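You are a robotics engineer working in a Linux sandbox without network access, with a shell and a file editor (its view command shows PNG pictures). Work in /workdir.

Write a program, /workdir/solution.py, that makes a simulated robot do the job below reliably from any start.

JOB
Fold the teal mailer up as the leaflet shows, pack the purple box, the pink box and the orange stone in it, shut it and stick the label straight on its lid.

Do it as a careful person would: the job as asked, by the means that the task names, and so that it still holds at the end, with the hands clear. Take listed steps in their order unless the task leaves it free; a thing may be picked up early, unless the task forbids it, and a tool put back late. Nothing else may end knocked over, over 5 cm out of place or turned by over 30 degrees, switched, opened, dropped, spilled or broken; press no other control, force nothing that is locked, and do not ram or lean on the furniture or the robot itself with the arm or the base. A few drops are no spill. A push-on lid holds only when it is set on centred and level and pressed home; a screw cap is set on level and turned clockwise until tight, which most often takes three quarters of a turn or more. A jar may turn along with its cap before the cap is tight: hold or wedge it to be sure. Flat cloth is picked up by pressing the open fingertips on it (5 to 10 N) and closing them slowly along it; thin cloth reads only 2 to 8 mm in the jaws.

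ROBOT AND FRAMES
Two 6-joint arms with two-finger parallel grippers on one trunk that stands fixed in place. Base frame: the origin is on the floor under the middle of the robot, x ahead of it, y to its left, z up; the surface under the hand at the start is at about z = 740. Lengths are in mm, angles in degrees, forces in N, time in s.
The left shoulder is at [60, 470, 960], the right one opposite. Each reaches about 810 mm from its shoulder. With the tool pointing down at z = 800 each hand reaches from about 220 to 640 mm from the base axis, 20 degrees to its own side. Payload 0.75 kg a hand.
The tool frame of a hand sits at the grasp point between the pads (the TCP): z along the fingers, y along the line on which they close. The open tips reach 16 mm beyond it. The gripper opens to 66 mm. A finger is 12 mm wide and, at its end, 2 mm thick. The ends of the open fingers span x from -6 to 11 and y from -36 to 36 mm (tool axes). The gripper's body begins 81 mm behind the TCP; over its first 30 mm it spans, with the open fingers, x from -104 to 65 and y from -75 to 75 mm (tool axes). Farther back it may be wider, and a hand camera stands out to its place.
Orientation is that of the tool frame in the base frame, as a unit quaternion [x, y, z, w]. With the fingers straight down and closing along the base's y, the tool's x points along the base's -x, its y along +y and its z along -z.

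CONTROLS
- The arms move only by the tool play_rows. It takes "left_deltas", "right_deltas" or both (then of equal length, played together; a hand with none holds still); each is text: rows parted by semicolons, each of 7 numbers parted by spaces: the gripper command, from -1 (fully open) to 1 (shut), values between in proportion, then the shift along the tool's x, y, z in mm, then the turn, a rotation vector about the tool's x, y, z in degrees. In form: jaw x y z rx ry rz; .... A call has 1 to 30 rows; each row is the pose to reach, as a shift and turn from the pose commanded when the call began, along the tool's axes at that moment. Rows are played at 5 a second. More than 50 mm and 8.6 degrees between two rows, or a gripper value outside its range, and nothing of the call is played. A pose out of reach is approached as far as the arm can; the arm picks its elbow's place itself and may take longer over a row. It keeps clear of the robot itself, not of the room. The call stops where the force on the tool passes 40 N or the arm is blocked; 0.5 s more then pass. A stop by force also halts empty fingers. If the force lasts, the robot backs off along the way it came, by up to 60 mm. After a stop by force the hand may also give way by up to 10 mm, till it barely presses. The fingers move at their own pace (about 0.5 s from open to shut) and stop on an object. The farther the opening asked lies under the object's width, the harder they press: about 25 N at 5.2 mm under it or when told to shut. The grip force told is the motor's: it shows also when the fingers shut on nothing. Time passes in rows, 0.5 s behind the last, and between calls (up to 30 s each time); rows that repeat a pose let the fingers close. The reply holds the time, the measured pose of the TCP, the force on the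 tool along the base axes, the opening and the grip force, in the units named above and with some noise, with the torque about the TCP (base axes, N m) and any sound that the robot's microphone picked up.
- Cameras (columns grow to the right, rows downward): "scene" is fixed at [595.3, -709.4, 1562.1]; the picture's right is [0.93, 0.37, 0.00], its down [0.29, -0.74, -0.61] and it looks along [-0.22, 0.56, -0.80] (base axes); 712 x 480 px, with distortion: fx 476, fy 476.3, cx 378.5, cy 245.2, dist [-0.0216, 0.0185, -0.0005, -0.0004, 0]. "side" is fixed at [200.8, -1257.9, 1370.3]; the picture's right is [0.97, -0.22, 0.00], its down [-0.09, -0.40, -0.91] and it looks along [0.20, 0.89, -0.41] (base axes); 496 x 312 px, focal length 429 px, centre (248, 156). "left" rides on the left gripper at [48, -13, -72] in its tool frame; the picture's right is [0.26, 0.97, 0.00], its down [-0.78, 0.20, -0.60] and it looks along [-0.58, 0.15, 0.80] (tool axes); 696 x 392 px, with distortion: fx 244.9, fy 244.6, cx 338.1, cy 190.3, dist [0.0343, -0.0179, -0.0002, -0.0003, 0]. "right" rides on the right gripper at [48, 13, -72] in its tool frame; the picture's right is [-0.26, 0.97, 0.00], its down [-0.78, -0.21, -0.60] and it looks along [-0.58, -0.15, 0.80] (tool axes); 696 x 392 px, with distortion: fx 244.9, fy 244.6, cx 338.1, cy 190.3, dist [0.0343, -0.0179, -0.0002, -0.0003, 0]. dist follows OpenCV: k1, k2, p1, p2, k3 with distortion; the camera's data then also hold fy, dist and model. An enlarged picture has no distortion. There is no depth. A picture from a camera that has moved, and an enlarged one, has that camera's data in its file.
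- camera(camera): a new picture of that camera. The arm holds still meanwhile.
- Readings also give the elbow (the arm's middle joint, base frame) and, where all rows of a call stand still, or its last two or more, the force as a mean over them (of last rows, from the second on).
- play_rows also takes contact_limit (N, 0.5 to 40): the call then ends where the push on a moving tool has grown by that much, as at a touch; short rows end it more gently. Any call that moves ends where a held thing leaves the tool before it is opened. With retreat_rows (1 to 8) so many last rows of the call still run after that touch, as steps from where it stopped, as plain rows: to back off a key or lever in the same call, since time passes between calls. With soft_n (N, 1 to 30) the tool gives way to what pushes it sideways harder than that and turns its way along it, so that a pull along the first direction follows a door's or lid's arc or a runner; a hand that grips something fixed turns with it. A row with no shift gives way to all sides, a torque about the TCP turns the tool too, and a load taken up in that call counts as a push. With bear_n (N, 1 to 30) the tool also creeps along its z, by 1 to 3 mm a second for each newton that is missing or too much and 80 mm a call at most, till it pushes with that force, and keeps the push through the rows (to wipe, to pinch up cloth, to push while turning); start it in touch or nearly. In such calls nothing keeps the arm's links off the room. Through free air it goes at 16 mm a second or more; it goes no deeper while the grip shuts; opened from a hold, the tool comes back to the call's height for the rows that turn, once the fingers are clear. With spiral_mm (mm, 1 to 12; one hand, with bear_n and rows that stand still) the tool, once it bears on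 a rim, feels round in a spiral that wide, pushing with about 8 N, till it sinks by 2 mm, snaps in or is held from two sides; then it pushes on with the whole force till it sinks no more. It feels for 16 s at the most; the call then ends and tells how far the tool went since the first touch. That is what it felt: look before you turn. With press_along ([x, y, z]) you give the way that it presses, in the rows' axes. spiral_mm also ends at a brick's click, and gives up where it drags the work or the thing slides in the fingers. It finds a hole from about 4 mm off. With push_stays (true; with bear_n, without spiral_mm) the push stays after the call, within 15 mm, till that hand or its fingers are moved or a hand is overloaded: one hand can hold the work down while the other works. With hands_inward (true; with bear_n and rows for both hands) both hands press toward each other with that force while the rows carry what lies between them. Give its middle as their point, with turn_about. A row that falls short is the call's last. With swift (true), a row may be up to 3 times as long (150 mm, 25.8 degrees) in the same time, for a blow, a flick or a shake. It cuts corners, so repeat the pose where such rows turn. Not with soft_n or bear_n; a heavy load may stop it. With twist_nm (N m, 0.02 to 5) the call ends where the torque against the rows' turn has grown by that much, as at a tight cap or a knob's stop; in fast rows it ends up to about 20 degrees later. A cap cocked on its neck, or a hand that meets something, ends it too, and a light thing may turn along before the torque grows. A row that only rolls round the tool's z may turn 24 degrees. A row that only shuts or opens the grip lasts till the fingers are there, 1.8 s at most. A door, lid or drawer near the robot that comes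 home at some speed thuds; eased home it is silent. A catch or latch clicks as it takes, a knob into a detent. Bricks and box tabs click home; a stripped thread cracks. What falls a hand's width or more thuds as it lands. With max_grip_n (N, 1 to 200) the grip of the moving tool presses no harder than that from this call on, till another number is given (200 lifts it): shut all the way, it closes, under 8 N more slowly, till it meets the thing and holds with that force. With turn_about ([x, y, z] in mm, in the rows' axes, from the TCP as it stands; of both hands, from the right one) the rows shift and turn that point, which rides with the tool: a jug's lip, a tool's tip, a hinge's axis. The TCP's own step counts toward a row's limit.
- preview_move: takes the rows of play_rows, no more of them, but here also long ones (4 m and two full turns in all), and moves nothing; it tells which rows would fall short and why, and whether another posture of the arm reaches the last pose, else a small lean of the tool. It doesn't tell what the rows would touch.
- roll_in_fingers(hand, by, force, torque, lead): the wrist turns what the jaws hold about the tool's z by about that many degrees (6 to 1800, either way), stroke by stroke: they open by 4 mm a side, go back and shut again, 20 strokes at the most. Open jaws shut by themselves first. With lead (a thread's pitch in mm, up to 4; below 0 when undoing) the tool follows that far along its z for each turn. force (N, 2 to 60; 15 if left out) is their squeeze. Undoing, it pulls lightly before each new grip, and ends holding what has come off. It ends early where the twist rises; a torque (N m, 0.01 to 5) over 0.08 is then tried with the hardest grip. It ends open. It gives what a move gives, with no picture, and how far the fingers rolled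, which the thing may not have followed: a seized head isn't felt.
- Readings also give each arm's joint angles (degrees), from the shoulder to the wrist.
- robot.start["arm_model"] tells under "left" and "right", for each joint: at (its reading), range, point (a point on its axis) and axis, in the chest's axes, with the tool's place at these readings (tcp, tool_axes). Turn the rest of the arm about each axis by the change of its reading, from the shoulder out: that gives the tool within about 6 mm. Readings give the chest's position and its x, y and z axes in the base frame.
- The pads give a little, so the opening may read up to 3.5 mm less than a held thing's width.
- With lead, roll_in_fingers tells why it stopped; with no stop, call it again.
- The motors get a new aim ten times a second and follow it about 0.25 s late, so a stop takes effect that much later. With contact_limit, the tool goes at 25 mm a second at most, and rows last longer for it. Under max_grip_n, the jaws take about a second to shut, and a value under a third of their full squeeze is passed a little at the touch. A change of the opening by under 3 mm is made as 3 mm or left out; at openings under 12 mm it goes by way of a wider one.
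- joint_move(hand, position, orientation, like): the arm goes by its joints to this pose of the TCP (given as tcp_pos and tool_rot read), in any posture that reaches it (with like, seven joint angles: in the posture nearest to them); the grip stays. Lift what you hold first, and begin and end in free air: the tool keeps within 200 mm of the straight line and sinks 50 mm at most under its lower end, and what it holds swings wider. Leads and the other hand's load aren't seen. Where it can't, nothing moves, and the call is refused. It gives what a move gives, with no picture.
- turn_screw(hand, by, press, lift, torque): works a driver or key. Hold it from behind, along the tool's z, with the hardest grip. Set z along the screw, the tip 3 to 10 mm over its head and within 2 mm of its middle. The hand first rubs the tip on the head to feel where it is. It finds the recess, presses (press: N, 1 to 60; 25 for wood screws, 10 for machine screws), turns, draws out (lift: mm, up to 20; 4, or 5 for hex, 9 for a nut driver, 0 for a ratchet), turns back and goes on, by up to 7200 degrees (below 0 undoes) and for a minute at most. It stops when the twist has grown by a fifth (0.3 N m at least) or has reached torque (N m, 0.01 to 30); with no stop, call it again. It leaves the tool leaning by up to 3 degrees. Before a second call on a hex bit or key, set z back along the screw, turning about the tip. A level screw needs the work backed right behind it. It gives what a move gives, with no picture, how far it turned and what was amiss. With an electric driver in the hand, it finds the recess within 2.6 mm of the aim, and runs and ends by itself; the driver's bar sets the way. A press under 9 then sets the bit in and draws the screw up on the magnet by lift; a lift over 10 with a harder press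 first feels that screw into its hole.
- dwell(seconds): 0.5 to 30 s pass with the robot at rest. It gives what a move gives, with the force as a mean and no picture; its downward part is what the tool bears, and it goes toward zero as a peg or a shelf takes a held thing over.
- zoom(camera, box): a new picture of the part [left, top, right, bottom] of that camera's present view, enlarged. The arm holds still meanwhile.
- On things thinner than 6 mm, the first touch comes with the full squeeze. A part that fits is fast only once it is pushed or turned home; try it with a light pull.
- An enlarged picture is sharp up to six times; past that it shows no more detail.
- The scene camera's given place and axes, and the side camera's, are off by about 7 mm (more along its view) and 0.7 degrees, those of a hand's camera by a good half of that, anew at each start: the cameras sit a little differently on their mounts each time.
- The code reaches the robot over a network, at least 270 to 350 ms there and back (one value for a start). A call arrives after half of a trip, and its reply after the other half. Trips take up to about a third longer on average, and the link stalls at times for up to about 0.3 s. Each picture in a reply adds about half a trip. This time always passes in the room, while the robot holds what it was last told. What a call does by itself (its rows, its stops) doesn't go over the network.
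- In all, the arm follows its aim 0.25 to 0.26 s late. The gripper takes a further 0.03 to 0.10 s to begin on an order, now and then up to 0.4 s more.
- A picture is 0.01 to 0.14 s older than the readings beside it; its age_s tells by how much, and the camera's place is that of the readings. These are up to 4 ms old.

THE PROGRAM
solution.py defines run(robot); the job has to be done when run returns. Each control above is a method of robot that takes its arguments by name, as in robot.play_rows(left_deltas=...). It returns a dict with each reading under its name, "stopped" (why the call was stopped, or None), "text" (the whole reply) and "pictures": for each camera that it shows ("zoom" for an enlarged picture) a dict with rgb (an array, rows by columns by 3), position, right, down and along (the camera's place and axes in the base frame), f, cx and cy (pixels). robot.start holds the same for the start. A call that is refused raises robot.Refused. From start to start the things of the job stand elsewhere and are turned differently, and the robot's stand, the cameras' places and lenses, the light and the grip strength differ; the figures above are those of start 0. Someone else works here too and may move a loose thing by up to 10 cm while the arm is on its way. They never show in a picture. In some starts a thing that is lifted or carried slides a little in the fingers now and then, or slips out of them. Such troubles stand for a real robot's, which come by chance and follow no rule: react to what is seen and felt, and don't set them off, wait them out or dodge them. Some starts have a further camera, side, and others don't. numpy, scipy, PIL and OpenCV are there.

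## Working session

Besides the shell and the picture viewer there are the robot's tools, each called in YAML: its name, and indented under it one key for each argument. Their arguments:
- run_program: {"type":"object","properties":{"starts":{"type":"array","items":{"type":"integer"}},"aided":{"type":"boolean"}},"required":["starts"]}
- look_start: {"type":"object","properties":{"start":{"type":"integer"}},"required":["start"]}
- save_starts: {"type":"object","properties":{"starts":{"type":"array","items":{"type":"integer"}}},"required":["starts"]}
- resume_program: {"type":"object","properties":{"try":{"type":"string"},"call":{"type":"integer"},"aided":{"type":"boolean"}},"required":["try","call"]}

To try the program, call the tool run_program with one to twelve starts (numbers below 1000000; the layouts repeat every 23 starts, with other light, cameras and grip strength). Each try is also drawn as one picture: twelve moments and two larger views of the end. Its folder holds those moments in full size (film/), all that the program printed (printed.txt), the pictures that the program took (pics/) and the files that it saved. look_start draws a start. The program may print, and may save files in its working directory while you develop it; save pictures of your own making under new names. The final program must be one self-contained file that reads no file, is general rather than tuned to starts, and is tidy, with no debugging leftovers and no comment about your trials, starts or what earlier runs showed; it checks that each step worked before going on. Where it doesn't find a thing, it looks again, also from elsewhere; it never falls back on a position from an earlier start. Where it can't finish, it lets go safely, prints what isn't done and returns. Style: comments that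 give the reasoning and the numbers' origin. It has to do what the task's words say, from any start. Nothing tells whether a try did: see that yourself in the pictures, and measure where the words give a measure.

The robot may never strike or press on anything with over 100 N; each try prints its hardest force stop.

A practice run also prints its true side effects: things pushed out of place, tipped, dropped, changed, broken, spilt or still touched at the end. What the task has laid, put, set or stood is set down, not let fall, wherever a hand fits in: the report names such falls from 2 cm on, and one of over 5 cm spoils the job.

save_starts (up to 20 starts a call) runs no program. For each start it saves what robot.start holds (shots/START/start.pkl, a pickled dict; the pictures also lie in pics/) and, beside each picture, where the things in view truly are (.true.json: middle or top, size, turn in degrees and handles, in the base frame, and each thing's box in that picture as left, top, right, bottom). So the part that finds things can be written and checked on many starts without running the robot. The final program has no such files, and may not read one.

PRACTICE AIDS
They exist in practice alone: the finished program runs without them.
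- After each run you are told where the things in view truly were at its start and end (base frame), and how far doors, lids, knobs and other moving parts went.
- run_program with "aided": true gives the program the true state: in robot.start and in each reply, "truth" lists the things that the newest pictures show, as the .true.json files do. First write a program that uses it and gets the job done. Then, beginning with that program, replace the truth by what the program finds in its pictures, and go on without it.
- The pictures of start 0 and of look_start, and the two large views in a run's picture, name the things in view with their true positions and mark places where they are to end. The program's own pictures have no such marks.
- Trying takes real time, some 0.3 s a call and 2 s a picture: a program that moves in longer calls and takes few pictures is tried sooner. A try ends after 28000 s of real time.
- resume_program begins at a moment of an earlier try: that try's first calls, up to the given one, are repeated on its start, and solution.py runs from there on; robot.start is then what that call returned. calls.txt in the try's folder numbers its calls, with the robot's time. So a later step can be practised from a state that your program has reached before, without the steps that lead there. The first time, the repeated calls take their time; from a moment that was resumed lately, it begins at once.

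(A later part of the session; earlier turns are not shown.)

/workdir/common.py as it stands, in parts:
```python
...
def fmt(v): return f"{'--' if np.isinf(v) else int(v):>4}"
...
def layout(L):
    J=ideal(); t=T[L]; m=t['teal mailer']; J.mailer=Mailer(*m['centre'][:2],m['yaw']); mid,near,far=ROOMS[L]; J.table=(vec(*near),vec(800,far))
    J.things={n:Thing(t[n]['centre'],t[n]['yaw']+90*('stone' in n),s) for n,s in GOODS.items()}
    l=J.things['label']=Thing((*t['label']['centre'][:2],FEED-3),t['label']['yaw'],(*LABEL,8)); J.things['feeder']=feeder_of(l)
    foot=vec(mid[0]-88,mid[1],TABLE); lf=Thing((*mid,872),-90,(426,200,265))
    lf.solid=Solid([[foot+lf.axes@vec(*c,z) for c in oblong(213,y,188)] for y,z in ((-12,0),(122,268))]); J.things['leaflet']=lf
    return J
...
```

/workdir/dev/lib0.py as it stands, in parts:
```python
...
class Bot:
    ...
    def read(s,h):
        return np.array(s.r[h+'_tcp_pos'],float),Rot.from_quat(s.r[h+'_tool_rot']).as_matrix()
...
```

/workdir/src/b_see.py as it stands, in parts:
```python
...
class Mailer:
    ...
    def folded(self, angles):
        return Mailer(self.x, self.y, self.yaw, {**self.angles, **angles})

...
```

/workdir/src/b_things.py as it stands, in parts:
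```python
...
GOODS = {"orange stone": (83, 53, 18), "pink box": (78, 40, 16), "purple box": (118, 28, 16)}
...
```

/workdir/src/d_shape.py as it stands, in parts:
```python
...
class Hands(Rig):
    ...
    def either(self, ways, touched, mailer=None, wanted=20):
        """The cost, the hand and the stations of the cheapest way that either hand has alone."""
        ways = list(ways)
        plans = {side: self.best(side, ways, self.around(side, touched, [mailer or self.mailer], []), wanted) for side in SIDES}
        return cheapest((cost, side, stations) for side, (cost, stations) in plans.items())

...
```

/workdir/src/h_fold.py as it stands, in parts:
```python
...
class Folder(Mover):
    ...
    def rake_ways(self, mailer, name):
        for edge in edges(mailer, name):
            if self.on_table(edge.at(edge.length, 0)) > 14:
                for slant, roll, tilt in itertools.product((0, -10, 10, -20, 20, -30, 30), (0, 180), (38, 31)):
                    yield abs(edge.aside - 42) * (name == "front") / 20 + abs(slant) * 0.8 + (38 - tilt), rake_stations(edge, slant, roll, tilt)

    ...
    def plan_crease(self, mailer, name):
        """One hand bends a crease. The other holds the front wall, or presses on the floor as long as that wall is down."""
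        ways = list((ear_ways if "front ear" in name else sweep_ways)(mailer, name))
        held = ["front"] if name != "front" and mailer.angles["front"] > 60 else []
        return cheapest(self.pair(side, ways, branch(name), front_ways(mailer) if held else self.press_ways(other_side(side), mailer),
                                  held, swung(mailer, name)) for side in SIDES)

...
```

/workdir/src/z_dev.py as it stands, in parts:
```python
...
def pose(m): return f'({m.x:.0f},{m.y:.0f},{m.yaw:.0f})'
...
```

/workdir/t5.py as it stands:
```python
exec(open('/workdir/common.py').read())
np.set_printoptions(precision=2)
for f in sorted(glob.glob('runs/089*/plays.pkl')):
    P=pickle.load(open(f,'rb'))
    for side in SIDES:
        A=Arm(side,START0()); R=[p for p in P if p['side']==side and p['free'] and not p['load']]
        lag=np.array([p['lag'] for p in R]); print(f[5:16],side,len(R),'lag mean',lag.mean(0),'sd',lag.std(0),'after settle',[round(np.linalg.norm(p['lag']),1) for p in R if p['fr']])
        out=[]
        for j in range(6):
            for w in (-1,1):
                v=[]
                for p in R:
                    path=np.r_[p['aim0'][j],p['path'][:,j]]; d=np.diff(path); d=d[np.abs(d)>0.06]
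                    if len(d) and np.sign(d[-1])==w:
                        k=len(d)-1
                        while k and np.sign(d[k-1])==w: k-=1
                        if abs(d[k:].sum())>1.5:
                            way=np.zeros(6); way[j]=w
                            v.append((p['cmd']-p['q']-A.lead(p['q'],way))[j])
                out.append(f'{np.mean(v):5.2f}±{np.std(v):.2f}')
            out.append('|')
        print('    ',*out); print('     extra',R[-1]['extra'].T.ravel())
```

```bash
cd /workdir && sed -i 's/088/089/' t5.py && python3 t5.py | grep -v extra | cut -c1-150; for s in 0 1 2; do grep -v 'shift\|rec ' runs/089_start$s/log.txt | cut -c1-200; echo; done
```

```text
089_start0/ left 42 lag mean [ 0.37  0.12 -0.01] sd [0.98 0.8  1.45] after settle [np.float64(0.8), np.float64(1.5)]
      0.13±0.11 -0.07±0.15 |  0.11±0.18  0.03±0.16 |  0.15±0.18 -0.13±0.18 |  0.19±0.31 -0.03±0.06 |  0.18±0.23 -0.01±0.17 | -0.02±0.20 -0.15±0.36 |
089_start0/ right 30 lag mean [0.11 0.67 0.54] sd [0.88 0.91 0.87] after settle []
      0.02±0.08 -0.10±0.13 | -0.04±0.10 -0.03±0.16 |  0.26±0.32  0.06±0.14 |  0.01±0.22 -0.03±0.08 |  0.09±0.25 -0.01±0.17 |  0.11±0.14 -0.05±0.21 |
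089_start1/ left 23 lag mean [ 0.39 -0.22  0.84] sd [1.09 0.95 1.75] after settle []
      0.12±0.06 -0.00±0.14 |  0.03±0.15 -0.02±0.23 |  0.28±0.36 -0.02±0.22 | -0.09±0.14 -0.06±0.20 |  0.13±0.20 -0.15±0.28 |  0.06±0.26  0.23±0.20 |
089_start1/ right 23 lag mean [0.05 0.37 0.45] sd [0.64 0.65 0.7 ] after settle []
     -0.04±0.11 -0.08±0.07 |  0.06±0.12 -0.01±0.17 |  0.14±0.28 -0.03±0.24 | -0.73±0.35  0.13±0.28 |  0.00±0.23 -0.02±0.22 | -0.01±0.24  0.17±0.35 |
089_start2/ left 24 lag mean [ 0.24 -0.35  0.2 ] sd [0.75 0.75 0.92] after settle []
     -0.01±0.10 -0.06±0.18 |  0.05±0.12 -0.06±0.16 |  0.25±0.27 -0.07±0.18 |  0.18±0.00 -0.01±0.19 |  0.12±0.17  0.02±0.24 | -0.01±0.23 -0.10±0.21 |
089_start2/ right 30 lag mean [ 0.27 -0.01 -0.12] sd [0.76 0.95 1.48] after settle []
      0.08±0.09 -0.02±0.07 | -0.03±0.21  0.01±0.18 |  0.23±0.34 -0.11±0.27 |  0.07±0.34 -0.12±0.37 |  0.16±0.20  0.04±0.26 |  0.20±0.23 -0.05±0.29 |
STEP 0 @0 finding the things t=0 cpu=0
    22 stock (375,75,-100) e(-6.0,26.0,-2.0) [ 282. -477.  800.  407.] [] oran[-18.  34.] pink[-20.  40.] purp[ 9. -1.] labe[ 2. 35.] leaf[ 732. -295.]
    52 stock (381,42,-98) e(-0.0,-7.2,-0.3) [ 282. -546.  800.  394.] [] oran[ -5. -12.] pink[-6. -8.] purp[ 3. -5.] labe[-5. -9.] leaf[ 744. -330.]
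STEP 1 @52 lifting the blank's first edge t=135 cpu=14
    52 plan lift the back ear L 18l
    54 rake6 l A [-144.7   73.    -0.1] B [-78.8  72.6   3. ] lag [0.6 0.6 2.8] F [1. 1. 7.] o 66.0 0.1
    55 rake10 l A [-144.4   73.2   -0.1] B [-81.2  72.8   2.8] lag [-3.1 19.3 22.5] F [-3.  4. 23.] o 63.3 1.0
    56 rake10 l A [-143.6   72.9   -0.1] B [-82.5  72.8   2.7] lag [-1.9 19.  22.6] F [-2.  2. 23.] o 61.2 4.7
    57 rake10 l A [-143.4   72.8   -0.1] B [-82.5  72.7   2.7] lag [-0.2 18.9 22.7] F [-3.  1. 25.] o 60.9 9.5
    58 rake16 l A [-134.6   72.1   28.3] B [-83.3  72.1   3.4] lag [-1.3 18.9 27.5] F [-5. -1. 22.] o 57.0 7.2
    59 rake19 l A [-147.3   76.6   69.6] B [-83.9  76.1  52.7] lag [-0.8  1.5 -0.1] F [-0.  0. -4.] o 65.7 0.1
    63 loc (383,43,-98) d2 e(0.7,-6.5,-1.3) 502:0.96 beL14/13
    63 plan fold the back ear L 2l
    84 sweep10 l A [-148.4   74.3    3.4] B [-105.1   74.4   28.6] lag [ 1.1 -0.6  0.2] F [-2. -4.  1.] o 50.1 0.0
    85 sweep12 l A [-133.    76.5    5.3] B [-89.8  77.2  30.6] lag [-4.4  3.5  1.3] F [-3. -4.  2.] o 50.1 0.1
    86 sweep16 l A [-57.7  76.6  14. ] B [-14.5  76.7  39.3] lag [-1.4  1.7  1.4] F [-3. -5.  2.] o 50.1 0.1
    87 sweep20 l A [-96.   74.9  98.7] B [-52.6  75.  123.7] lag [-0.4 -0.1 -0. ] F [-0.  0. -4.] o 50.1 0.1
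    92 loc (382,43,-98) d1 e(0.4,-6.2,-1.2) 485:0.95 beL87/84
STEP 2 @92 folding the front t=0 cpu=20
    92 carry (382,43,-98) -> (405,90,-102)
    98 hold left [-91.  80.  35.] 1.8
    104 loc (403,88,-102) d2 e(1.4,-6.9,-1.1) 515:0.95 
    104 plan lift the front infl 26l
    107 rake6 l A [ -41.4 -115.1   -0.4] B [-41.6 -49.5   3.1] lag [1.7 1.  2.1] F [-0.  1.  8.] o 65.7 0.1
    108 rake10 l A [ -41.8 -114.4   -0.6] B [-41.8 -52.1   2.3] lag [10.7  4.8 13.5] F [-1. -4. 23.] o 62.4 0.0
    109 rake10 l A [ -42.4 -112.2   -0.1] B [-41.9 -52.6   2.5] lag [10.4  7.1 13.9] F [ 0. -2. 20.] o 59.7 0.1
    110 rake10 l A [ -42.4 -111.7   -0. ] B [-41.9 -53.    2.6] lag [10.4  8.6 14.1] F [5. 5. 7.] o 58.8 6.4
    111 rake10 l A [ -43.  -111.8    0.1] B [-42.9 -56.7   2.3] lag [ 9.6  8.2 14. ] F [4. 6. 9.] o 55.2 5.2
    112 rake10 l A [ -44.  -112.7    0.6] B [-43.7 -59.3   2.5] lag [ 8.6  8.  14.4] F [2. 3. 7.] o 53.4 6.6
    113 rake10 l A [ -44.6 -112.9    0.6] B [-44.4 -61.3   2.3] lag [ 8.   8.4 14.3] F [4. 4. 8.] o 51.6 8.7
    114 rake16 l A [-45.6 -98.5  26.3] B [-45.4 -64.1   2.7] lag [ 7.6  3.7 12. ] F [ 1. -0. 15.] o 41.7 0.0
    115 rake19 l A [ -41.9 -122.7   71.5] B [-42.1 -60.3  50.9] lag [-0.  -1.5 -0.8] F [ 0.  0. -3.] o 65.7 0.0
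    119 loc (404,87,-103) d1 e(1.3,-6.9,-0.6) 523:0.96 
  TROUBLE 119 the edge of the front has not come up ['crease', 'rake']
    129 loc (404,87,-103) d0 e(1.3,-6.8,-0.6) 519:0.97 
    129 plan lift the front 26l
    132 rake6 l A [ -41.8 -115.3   -0.5] B [-42.1 -49.7   2.6] lag [1.3 0.8 1.8] F [-1. -0.  4.] o 65.7 0.0
    133 rake10 l A [ -41.9 -114.3   -0.6] B [-42.1 -51.4   2.3] lag [10.5  5.3 13.5] F [ 2. -0. 22.] o 63.0 1.2
    134 rake10 l A [ -42.4 -112.2   -0.4] B [-42.1 -51.6   2.4] lag [10.2  7.7 13.8] F [ 0. -0. 20.] o 60.6 1.6
    135 rake10 l A [ -42.5 -112.2   -0.2] B [-42.5 -53.4   2.3] lag [ 9.9  8.3 13.9] F [4. 4. 8.] o 58.8 5.9
    136 rake10 l A [ -42.9 -112.4    0.1] B [-43.  -57.    2.3] lag [ 9.5  7.9 14.1] F [4. 5. 9.] o 55.5 5.9
    137 rake10 l A [ -43.6 -112.8    0.3] B [-43.4 -58.8   2.2] lag [ 8.9  8.3 14.2] F [2. 4. 6.] o 54.0 7.9
    138 rake16 l A [ -45.  -102.3   34.1] B [-44.6 -58.    3.8] lag [ 8.2  3.6 17.4] F [-1. -4. 22.] o 53.7 9.6
    139 rake19 l A [ -40.8 -121.5   71.4] B [-40.7 -59.1  51. ] lag [ 1.3 -1.8 -0.4] F [ 0.  1. -4.] o 65.7 0.2
    143 loc (421,116,-87) d33 e(2.7,-7.0,-0.5) 69:0.10 507:0.94 fr12/14 beL88/83
    143 plan fold the front 38l
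    150 sweep10 l A [ -17.7 -119.4    5.1] B [-24.2 -76.4  29.3] lag [0.  0.4 0.7] F [-1. -1.  1.] o 49.8 0.1
    151 sweep12 l A [ -19.3 -106.2    3. ] B [-24.8 -62.6  27.7] lag [  3.  -10.3  -2.6] F [-5. -6.  3.] o 50.4 2.0
    152 sweep16 l A [-16.2 -25.5  31.2] B [-21.9  18.1  55.4] lag [ 4.2 -6.   1.8] F [ -7. -10.  10.] o 50.1 0.3
    153 sweep20 l A [-19.7 -72.  104.5] B [-25.7 -28.8 128.6] lag [ 0.5 -0.1  0.5] F [ 0.  1. -4.] o 49.8 0.1
    158 loc (421,116,-86) d0 e(3.8,-6.1,-0.5) 533:0.83 fr75/71
END 3 @158

STEP 0 @0 finding the things t=0 cpu=0
    22 stock (340,25,-60) e(-11.0,-5.0,-2.0) [ 218. -491.  800.  445.] [] oran[-13.  -8.] pink[-14.  -8.] purp[-4. -2.] labe[-11.  -8.] leaf[ 692. -255.]
    52 stock (353,34,-58) e(2.2,3.9,0.2) [ 234. -490.  800.  450.] [] oran[5. 1.] pink[ 5. -2.] purp[-1.  4.] labe[7. 1.] leaf[ 716. -236.]
STEP 1 @52 lifting the blank's first edge t=136 cpu=14
    52 plan lift the front 16l
    54 rake6 l A [  20.  -114.8    0.5] B [ 19.9 -49.1   3.8] lag [ 2.4 -0.5  4.6] F [-3.  1. 10.] o 65.8 0.1
    55 rake10 l A [  20.3 -114.2    0.6] B [ 20.2 -51.2   3.5] lag [ 14.2 -17.6  27.1] F [ 3. -4. 26.] o 63.1 1.0
    56 rake10 l A [  20.1 -114.5    0.3] B [ 20.1 -54.3   3. ] lag [ 14.1 -17.9  26.9] F [ 1. -3. 24.] o 60.3 3.3
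    57 rake10 l A [  20.2 -114.3    0.2] B [ 20.2 -56.1   2.9] lag [ 14.2 -17.3  27. ] F [ 0. -3. 24.] o 58.2 5.2
    58 rake10 l A [  20.2 -112.3    0.3] B [ 20.1 -56.8   2.8] lag [ 14.  -15.2  27.2] F [-3. -2. 23.] o 55.6 6.1
    59 rake10 l A [  20.3 -112.     0.6] B [ 20.3 -56.5   3.2] lag [ 14.1 -13.4  27.7] F [-7. -3. 24.] o 55.6 10.1
    60 rake16 l A [ 17. -93.  27.] B [ 18.5 -56.1   3.9] lag [17.1 -7.2 30.7] F [-5. -1. 22.] o 43.6 0.2
    61 rake19 l A [  20.7 -120.7   70.1] B [ 20.5 -58.1  50.1] lag [ 0.6 -1.  -1.5] F [ 0. -0. -3.] o 65.7 0.0
    65 loc (354,32,-58) d2 e(3.8,4.3,0.2) 567:0.99 
  TROUBLE 65 the edge of the front has not come up ['make_handle', 'crease', 'rake']
    75 loc (353,32,-58) d1 e(3.3,4.0,0.3) 566:0.99 
    75 plan lift the front 17l
    78 rake6 l A [  19.2 -114.2    0.7] B [ 19.1 -48.8   4.1] lag [ 1.5 -0.1  4.8] F [-1.  1.  8.] o 65.5 0.0
    79 rake10 l A [  19.3 -114.     0.6] B [ 19.4 -51.3   3.7] lag [ 13.3 -17.7  27.4] F [-4. -3. 24.] o 62.8 0.8
    80 rake10 l A [  19.4 -114.2    0.7] B [ 19.5 -53.9   3.5] lag [ 13.4 -17.7  27.6] F [-2. -3. 25.] o 60.3 1.2
    81 rake10 l A [  19.5 -114.1    0.4] B [ 19.8 -56.9   3. ] lag [ 13.5 -17.7  27.4] F [-4. -2. 27.] o 57.2 2.8
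    82 rake10 l A [  19.5 -113.7    0.5] B [ 20.1 -57.9   3. ] lag [ 13.6 -16.6  27.6] F [-12.  -2.  24.] o 55.9 7.0
    83 rake10 l A [  19.5 -113.5    0.5] B [ 20.1 -57.9   3. ] lag [ 13.6 -15.   27.7] F [-13.  -0.  24.] o 55.6 9.9
    84 rake16 l A [  18.2 -102.9   33.2] B [ 20.3 -56.1   4.1] lag [ 18.7 -12.3  34.2] F [-3. -3. 25.] o 55.2 8.5
    85 rake19 l A [  19.8 -120.2   72.3] B [ 19.6 -57.4  52.1] lag [-0.3 -0.4  0.6] F [-1. -0. -3.] o 66.0 0.1
    89 loc (353,31,-59) d1 e(3.5,4.1,1.1) 570:0.99 fr10/11
    89 plan fold the front 16r
    95 sweep10 r A [  65.2 -120.4    3.8] B [ 65.4 -77.   28.6] lag [ 0.4 -0.3  0.3] F [ 1. -3.  2.] o 50.1 0.1
    96 sweep12 r A [  66.  -102.6    3.9] B [ 65.7 -59.   29.1] lag [-2.  -3.7 -1.9] F [ 1. -5.  2.] o 50.4 1.2
    97 sweep16 r A [ 63.7 -24.7  29.3] B [63.3 19.8 54.5] lag [-1.5 -4.8 -0. ] F [  6. -16.   7.] o 51.1 2.4
    98 sweep20 r A [ 65.  -71.8 104.3] B [ 64.9 -28.5 129.4] lag [-0.   0.1  0.4] F [ 0.  1. -3.] o 50.1 0.1
    103 loc (353,32,-59) d1 e(3.7,3.8,1.1) 649:1.04 fr72/71
STEP 2 @103 folding the front t=0 cpu=21
END 3 @103

STEP 0 @0 finding the things t=0 cpu=0
    22 stock (380,30,-20) e(-19.0,-29.0,0.0) [ 182. -514.  800.  426.] ['pink box'] oran[-23. -26.] purp[-13. -12.] labe[ -1. -25.] leaf[ 640. -296.]
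    52 stock (403,64,-19) e(3.8,4.7,0.7) [ 194. -488.  800.  460.] [] oran[5. 0.] pink[5. 2.] purp[0. 4.] labe[7. 3.] leaf[ 664. -272.]
STEP 1 @52 lifting the blank's first edge t=139 cpu=14
    52 plan lift the front 16l
    67 rake6 l A [ -41.1 -113.    -0.1] B [-41.  -47.    3.1] lag [ 2.4 -0.4  3.8] F [-5.  4.  7.] o 66.1 0.0
    68 rake10 l A [ -40.8 -112.1   -0.5] B [-40.5 -49.1   2.7] lag [  4.6 -20.2  26.3] F [-1. -4. 26.] o 63.1 0.4
    69 rake10 l A [ -40.9 -111.8   -0.2] B [-40.3 -51.9   2.9] lag [  4.6 -20.1  26.9] F [-5.  1. 22.] o 60.0 0.0
    70 rake10 l A [ -40.9 -111.8   -0.3] B [-40.1 -54.5   2.5] lag [  4.7 -19.9  27. ] F [-4.  1. 23.] o 57.4 1.8
    71 rake10 l A [ -41.1 -111.3   -0.3] B [-40.3 -55.5   2.6] lag [  4.4 -18.7  27.3] F [-9.  4. 24.] o 55.9 8.0
    72 rake16 l A [-43.6 -94.1  29.3] B [-40.5 -55.3   3.4] lag [ 14.2 -10.3  28.7] F [ 4. -2. 14.] o 46.7 0.0
    73 rake19 l A [ -42.9 -121.2   71.4] B [-42.7 -58.7  51.2] lag [-0.8 -3.1  0.1] F [ 2. -1. -4.] o 65.7 0.1
    77 loc (402,64,-17) d1 e(4.3,3.9,0.2) 551:0.96 
  TROUBLE 77 the edge of the front has not come up ['make_handle', 'crease', 'rake']
    87 loc (403,64,-17) d0 e(4.8,4.1,0.2) 563:0.96 
    87 plan lift the front 16l
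    90 rake6 l A [ -42.2 -113.1    0.1] B [-42.2 -47.7   3.5] lag [ 1.1 -0.9  4.2] F [-5.  4. 10.] o 65.4 0.0
    91 rake10 l A [ -41.5 -112.4   -0.6] B [-40.7 -50.1   2.6] lag [  3.4 -21.   26.6] F [-7.  3. 26.] o 62.3 0.0
    92 rake10 l A [ -41.9 -112.3   -0.4] B [-40.8 -53.5   2.8] lag [  3.1 -21.2  27.2] F [-3. -1. 27.] o 58.9 0.1
    93 rake10 l A [ -41.6 -111.6   -0.4] B [-40.5 -55.5   2.6] lag [  3.3 -20.3  27.4] F [-7.  2. 26.] o 56.2 2.1
    94 rake10 l A [ -41.5 -111.5   -0.4] B [-40.3 -55.7   2.7] lag [  3.4 -18.9  27.7] F [-10.   6.  25.] o 55.9 7.4
    95 rake16 l A [-43.2 -99.2  35.2] B [-40.8 -54.    4.4] lag [ 13.7 -12.2  32.2] F [ 2. -3. 16.] o 54.7 9.6
    96 rake19 l A [ -42.4 -119.9   74.1] B [-42.3 -57.3  53.9] lag [-0.4 -1.7  2.8] F [-0. -1. -5.] o 65.7 0.0
    100 loc (403,62,-18) d2 e(4.6,3.8,1.2) 562:0.97 fr13/14
    100 plan fold the front 15r
    106 sweep10 r A [  66.2 -120.8    4.2] B [ 66.2 -77.3  29.4] lag [ 1.2 -0.6  0.8] F [-2. -3.  3.] o 50.2 0.0
    107 sweep12 r A [  62.2 -101.3    5.7] B [ 62.4 -58.   31. ] lag [ 2.2 -3.5 -0.9] F [-2. -5.  1.] o 50.2 0.9
    108 sweep16 r A [ 67.8 -23.8  30.2] B [68.1 20.5 55.2] lag [ 2.9 -3.9  0.8] F [ -7. -18.   6.] o 50.9 2.6
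    109 sweep20 r A [ 64.9 -70.3 104.5] B [ 64.7 -26.9 129.7] lag [-0.2  1.6  0.7] F [ 1.  1. -3.] o 50.2 0.0
    114 loc (403,62,-18) d1 e(5.2,3.9,0.3) 619:1.01 fr69/71
STEP 2 @114 folding the front t=0 cpu=25
END 3 @114
```

```bash
cd /workdir && sed -n 84,93p runs/088_start1/calls.txt; sed -n 138,143p runs/089_start0/calls.txt; cat > solution.py <<'E'
import cv2, numpy as np, os
def run(robot):
    os.makedirs('s',exist_ok=True)
    for k,(c,b) in enumerate((('scene',[300,150,560,330]),('left',None))):
        r=robot.zoom(camera=c,box=b) if b else robot.camera(camera=c)
        cv2.imwrite(f's/{k}.png',np.asarray(list(r['pictures'].values())[0]['rgb'])[...,::-1])
    print([(t['name'],t['centre'],t.get('yaw'),t.get('now')) for t in r['truth'] if t['name'] in ('teal mailer','teal mailer front wall')])
    open('log.txt','w').write('')
E
```

```text
84 236.5 s play_rows
85 236.9 s camera
86 243.1 s play_rows
87 243.5 s camera
88 250.0 s play_rows
89 250.5 s camera
90 257.9 s play_rows
91 258.2 s camera
92 265.5 s play_rows
93 268.7 s play_rows
138 356.9 s play_rows
139 359.2 s play_rows
140 363.8 s play_rows
141 364.1 s camera
142 368.6 s play_rows
143 368.9 s camera
```

resume_program:
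  try: "089_start0"
  call: 139
  aided: true

```text
start 0: the program ran to its end; ended at 360 s after 2 calls; force stops 0; side effects: none; picture: runs/090_start0/film.png
truly, at the start (base frame, mm): teal mailer middle [381.0, 49.0, 741.0], turned -98.0 degrees; purple box middle [580.0, 199.0, 748.0], turned 20.0 degrees; teal mailer inside top [385.0, 48.0, 743.0], turned -98.0 degrees; pink box middle [355.0, -234.0, 748.0], turned 34.0 degrees; orange stone middle [581.0, -182.0, 749.0], turned 150.0 degrees; label middle [453.0, -355.0, 815.0], turned -90.0 degrees; teal mailer front wall middle [301.0, 59.0, 741.0], turned to -0.0 degrees (shut 90.0, open 0.0); teal mailer left front ear middle [316.0, 171.0, 741.0], turned to -0.0 degrees (shut 90.0, open 0.0); teal mailer left outer wall middle [397.0, 170.0, 741.0], turned to -0.0 degrees (shut 90.0, open 0.0); teal mailer back wall middle [462.0, 38.0, 741.0], turned to -0.0 degrees (shut 90.0, open 0.0); teal mailer right front ear middle [287.0, -53.0, 741.0], turned to -0.0 degrees (shut 90.0, open 0.0); teal mailer right outer wall middle [365.0, -73.0, 741.0], turned to -0.0 degrees (shut 90.0, open 0.0); teal mailer left wall top middle [401.0, 202.0, 741.0], turned to 0.0 degrees (shut 90.0, open 0.0); teal mailer left back ear middle [475.0, 150.0, 741.0], turned to 0.0 degrees (shut 90.0, open 0.0); teal mailer right inner wall middle [357.0, -136.0, 741.0], turned to 0.0 degrees (shut 90.0, open 0.0); teal mailer right wall top middle [361.0, -105.0, 741.0], turned to 0.0 degrees (shut 90.0, open 0.0)
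truly, at the end (base frame, mm): teal mailer middle [399.0, 94.0, 799.0], turned -101.0 degrees; purple box middle [616.0, 288.0, 748.0], turned 0.0 degrees; teal mailer inside top [403.0, 93.0, 801.0], turned -101.0 degrees; pink box middle [355.0, -234.0, 748.0], turned 34.0 degrees; orange stone middle [581.0, -182.0, 749.0], turned 150.0 degrees; label middle [453.0, -355.0, 815.0], turned -90.0 degrees; teal mailer front wall middle [320.0, 109.0, 794.0], turned to 12.9 degrees (shut 90.0, open 0.0); teal mailer left front ear middle [343.0, 219.0, 792.0], turned to 0.2 degrees (shut 90.0, open 0.0); teal mailer left outer wall middle [423.0, 214.0, 797.0], turned to 0.5 degrees (shut 90.0, open 0.0); teal mailer left wall top middle [429.0, 246.0, 796.0], turned to -0.0 degrees (shut 90.0, open 0.0); teal mailer right front ear middle [300.0, -2.0, 796.0], turned to 0.6 degrees (shut 90.0, open 0.0); teal mailer left back ear middle [492.0, 170.0, 830.0], turned to 83.6 degrees (shut 90.0, open 0.0); teal mailer back wall middle [479.0, 78.0, 810.0], turned to -1.0 degrees (shut 90.0, open 0.0); teal mailer left inner wall middle [435.0, 277.0, 796.0], turned to 0.0 degrees (shut 90.0, open 0.0); teal mailer right outer wall middle [376.0, -27.0, 801.0], turned to 0.2 degrees (shut 90.0, open 0.0); teal mailer right wall top middle [370.0, -58.0, 801.0], turned to 0.0 degrees (shut 90.0, open 0.0)
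truly, parts that move: teal mailer front wall turns from 90 (shut) to 0 (open) degrees: -0 at the start, -0 to 36.8 on the way, 12.9 at the end; teal mailer left front ear turns from 90 (shut) to 0 (open) degrees: -0 at the start, -0 to 0.2 on the way, 0.2 at the end; teal mailer left outer wall turns from 90 (shut) to 0 (open) degrees: -0 at the start, -0 to 0.7 on the way, 0.5 at the end; teal mailer back wall turns from 90 (shut) to 0 (open) degrees: -0 at the start, -1 to -0 on the way, -1 at the end; teal mailer right front ear turns from 90 (shut) to 0 (open) degrees: -0 at the start, -0 to 0.6 on the way, 0.6 at the end; teal mailer right outer wall turns from 90 (shut) to 0 (open) degrees: -0 at the start, -0 to 0.7 on the way, 0.2 at the end; teal mailer left wall top turns from 90 (shut) to 0 (open) degrees: 0 at the start, 0 to 0 on the way, -0 at the end; teal mailer left back ear turns from 90 (shut) to 0 (open) degrees: 0 at the start, 0 to 161.6 on the way, 83.6 at the end
[('teal mailer', [399.0, 94.0, 800.0], -101.0, None), ('teal mailer front wall', [320.0, 109.0, 793.0], None, 12.9)]
```

```bash
cd /workdir && ./L 2 800
```

```text
/workdir/runs/090_start0
[('teal mailer', [399.0, 94.0, 800.0], -101.0, None), ('teal mailer front wall', [320.0, 109.0, 793.0], None, 12.9)]
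```

View /workdir/m.png

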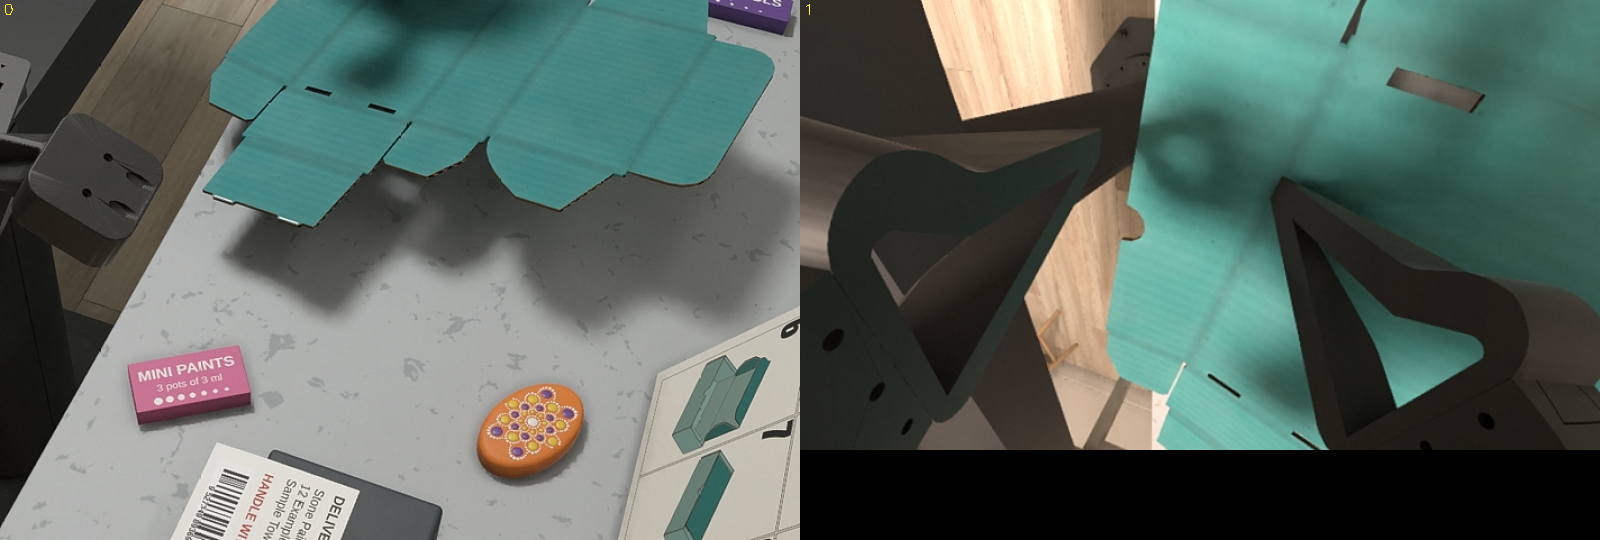

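```bash
cd /workdir && cat > t6.py <<'E'
exec(open('/workdir/common.py').read())
for L in map(int,sys.argv[1:]):
    J=layout(L); J.n=0; out=[]
    for n in ('front','back ear L','back ear R'):
        c,s,_=J.either(J.rake_ways(J.mailer,n),GOODS,J.mailer); c2,s2=J.plan_crease(J.mailer.folded({n:15}),n)[:2]
        out.append(f'{n[-5:]}{fmt(c)}{s[0] if c<1e9 else " "}{fmt(c2)}{s2[0] if c2<1e9 else " "}')
    print(L,pose(J.mailer),*out,flush=True)
E
(OMP_NUM_THREADS=1 python3 t6.py $(seq 0 11) > /tmp/a & OMP_NUM_THREADS=1 python3 t6.py $(seq 12 22) > /tmp/b; wait); cat /tmp/a /tmp/b
```

```text
0 (381,49,-98) front  --   55r ear L  15l   2l ear R  55r   1r
1 (351,30,-58) front   1l  20r ear L   1l   3l ear R  27r  13r
2 (399,59,-20) front   0l  14r ear L   1l   6l ear R  --   -- 
3 (376,25,-98) front  --   48l ear L  18l   1l ear R  34r   0r
4 (301,-17,-107) front  --   --  ear L  18l   9l ear R   1r   3r
5 (394,-1,12) front   6r  16r ear L  39r  81l ear R   8l  13l
6 (424,191,-52) front   0l  --  ear L   1l  44l ear R  39l  -- 
7 (303,18,-108) front  --   --  ear L   9l   9l ear R   8r   9r
8 (323,133,-91) front  --   --  ear L   0l   5l ear R   4l   4r
9 (437,146,69) front  13l  --  ear L   0l  11r ear R   0l  11l
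10 (344,-70,-93) front  67l  --  ear L  50l   2l ear R  67r  -- 
11 (446,136,117) front   0l  19l ear L  34r   3r ear R   1l  20l
12 (325,-34,-79) front  --   --  ear L  23l   2l ear R   8r   3r
13 (348,19,-62) front   4l  26r ear L   4l   3l ear R  25r  15r
14 (290,113,-97) front  --   --  ear L   0l   6l ear R   3l   1r
15 (362,59,-66) front   1l  24r ear L   1l   3l ear R  44r  12r
16 (411,126,-68) front   0l  20r ear L   1l   4l ear R  --   -- 
17 (343,92,-67) front   1l  25r ear L   1l   3l ear R  --   -- 
18 (358,-63,-100) front   5r  35l ear L  48l   6l ear R   2r   1r
19 (365,91,-89) front   0l  41r ear L   0l   4l ear R  --   -- 
20 (345,138,52) front   9l  14r ear L  --   --  ear R   0l   8l
21 (319,-85,-80) front  --   --  ear L  25r   2l ear R  15r  32r
22 (352,-22,-92) front  24l  75l ear L  26l   3l ear R  13r   2r
```

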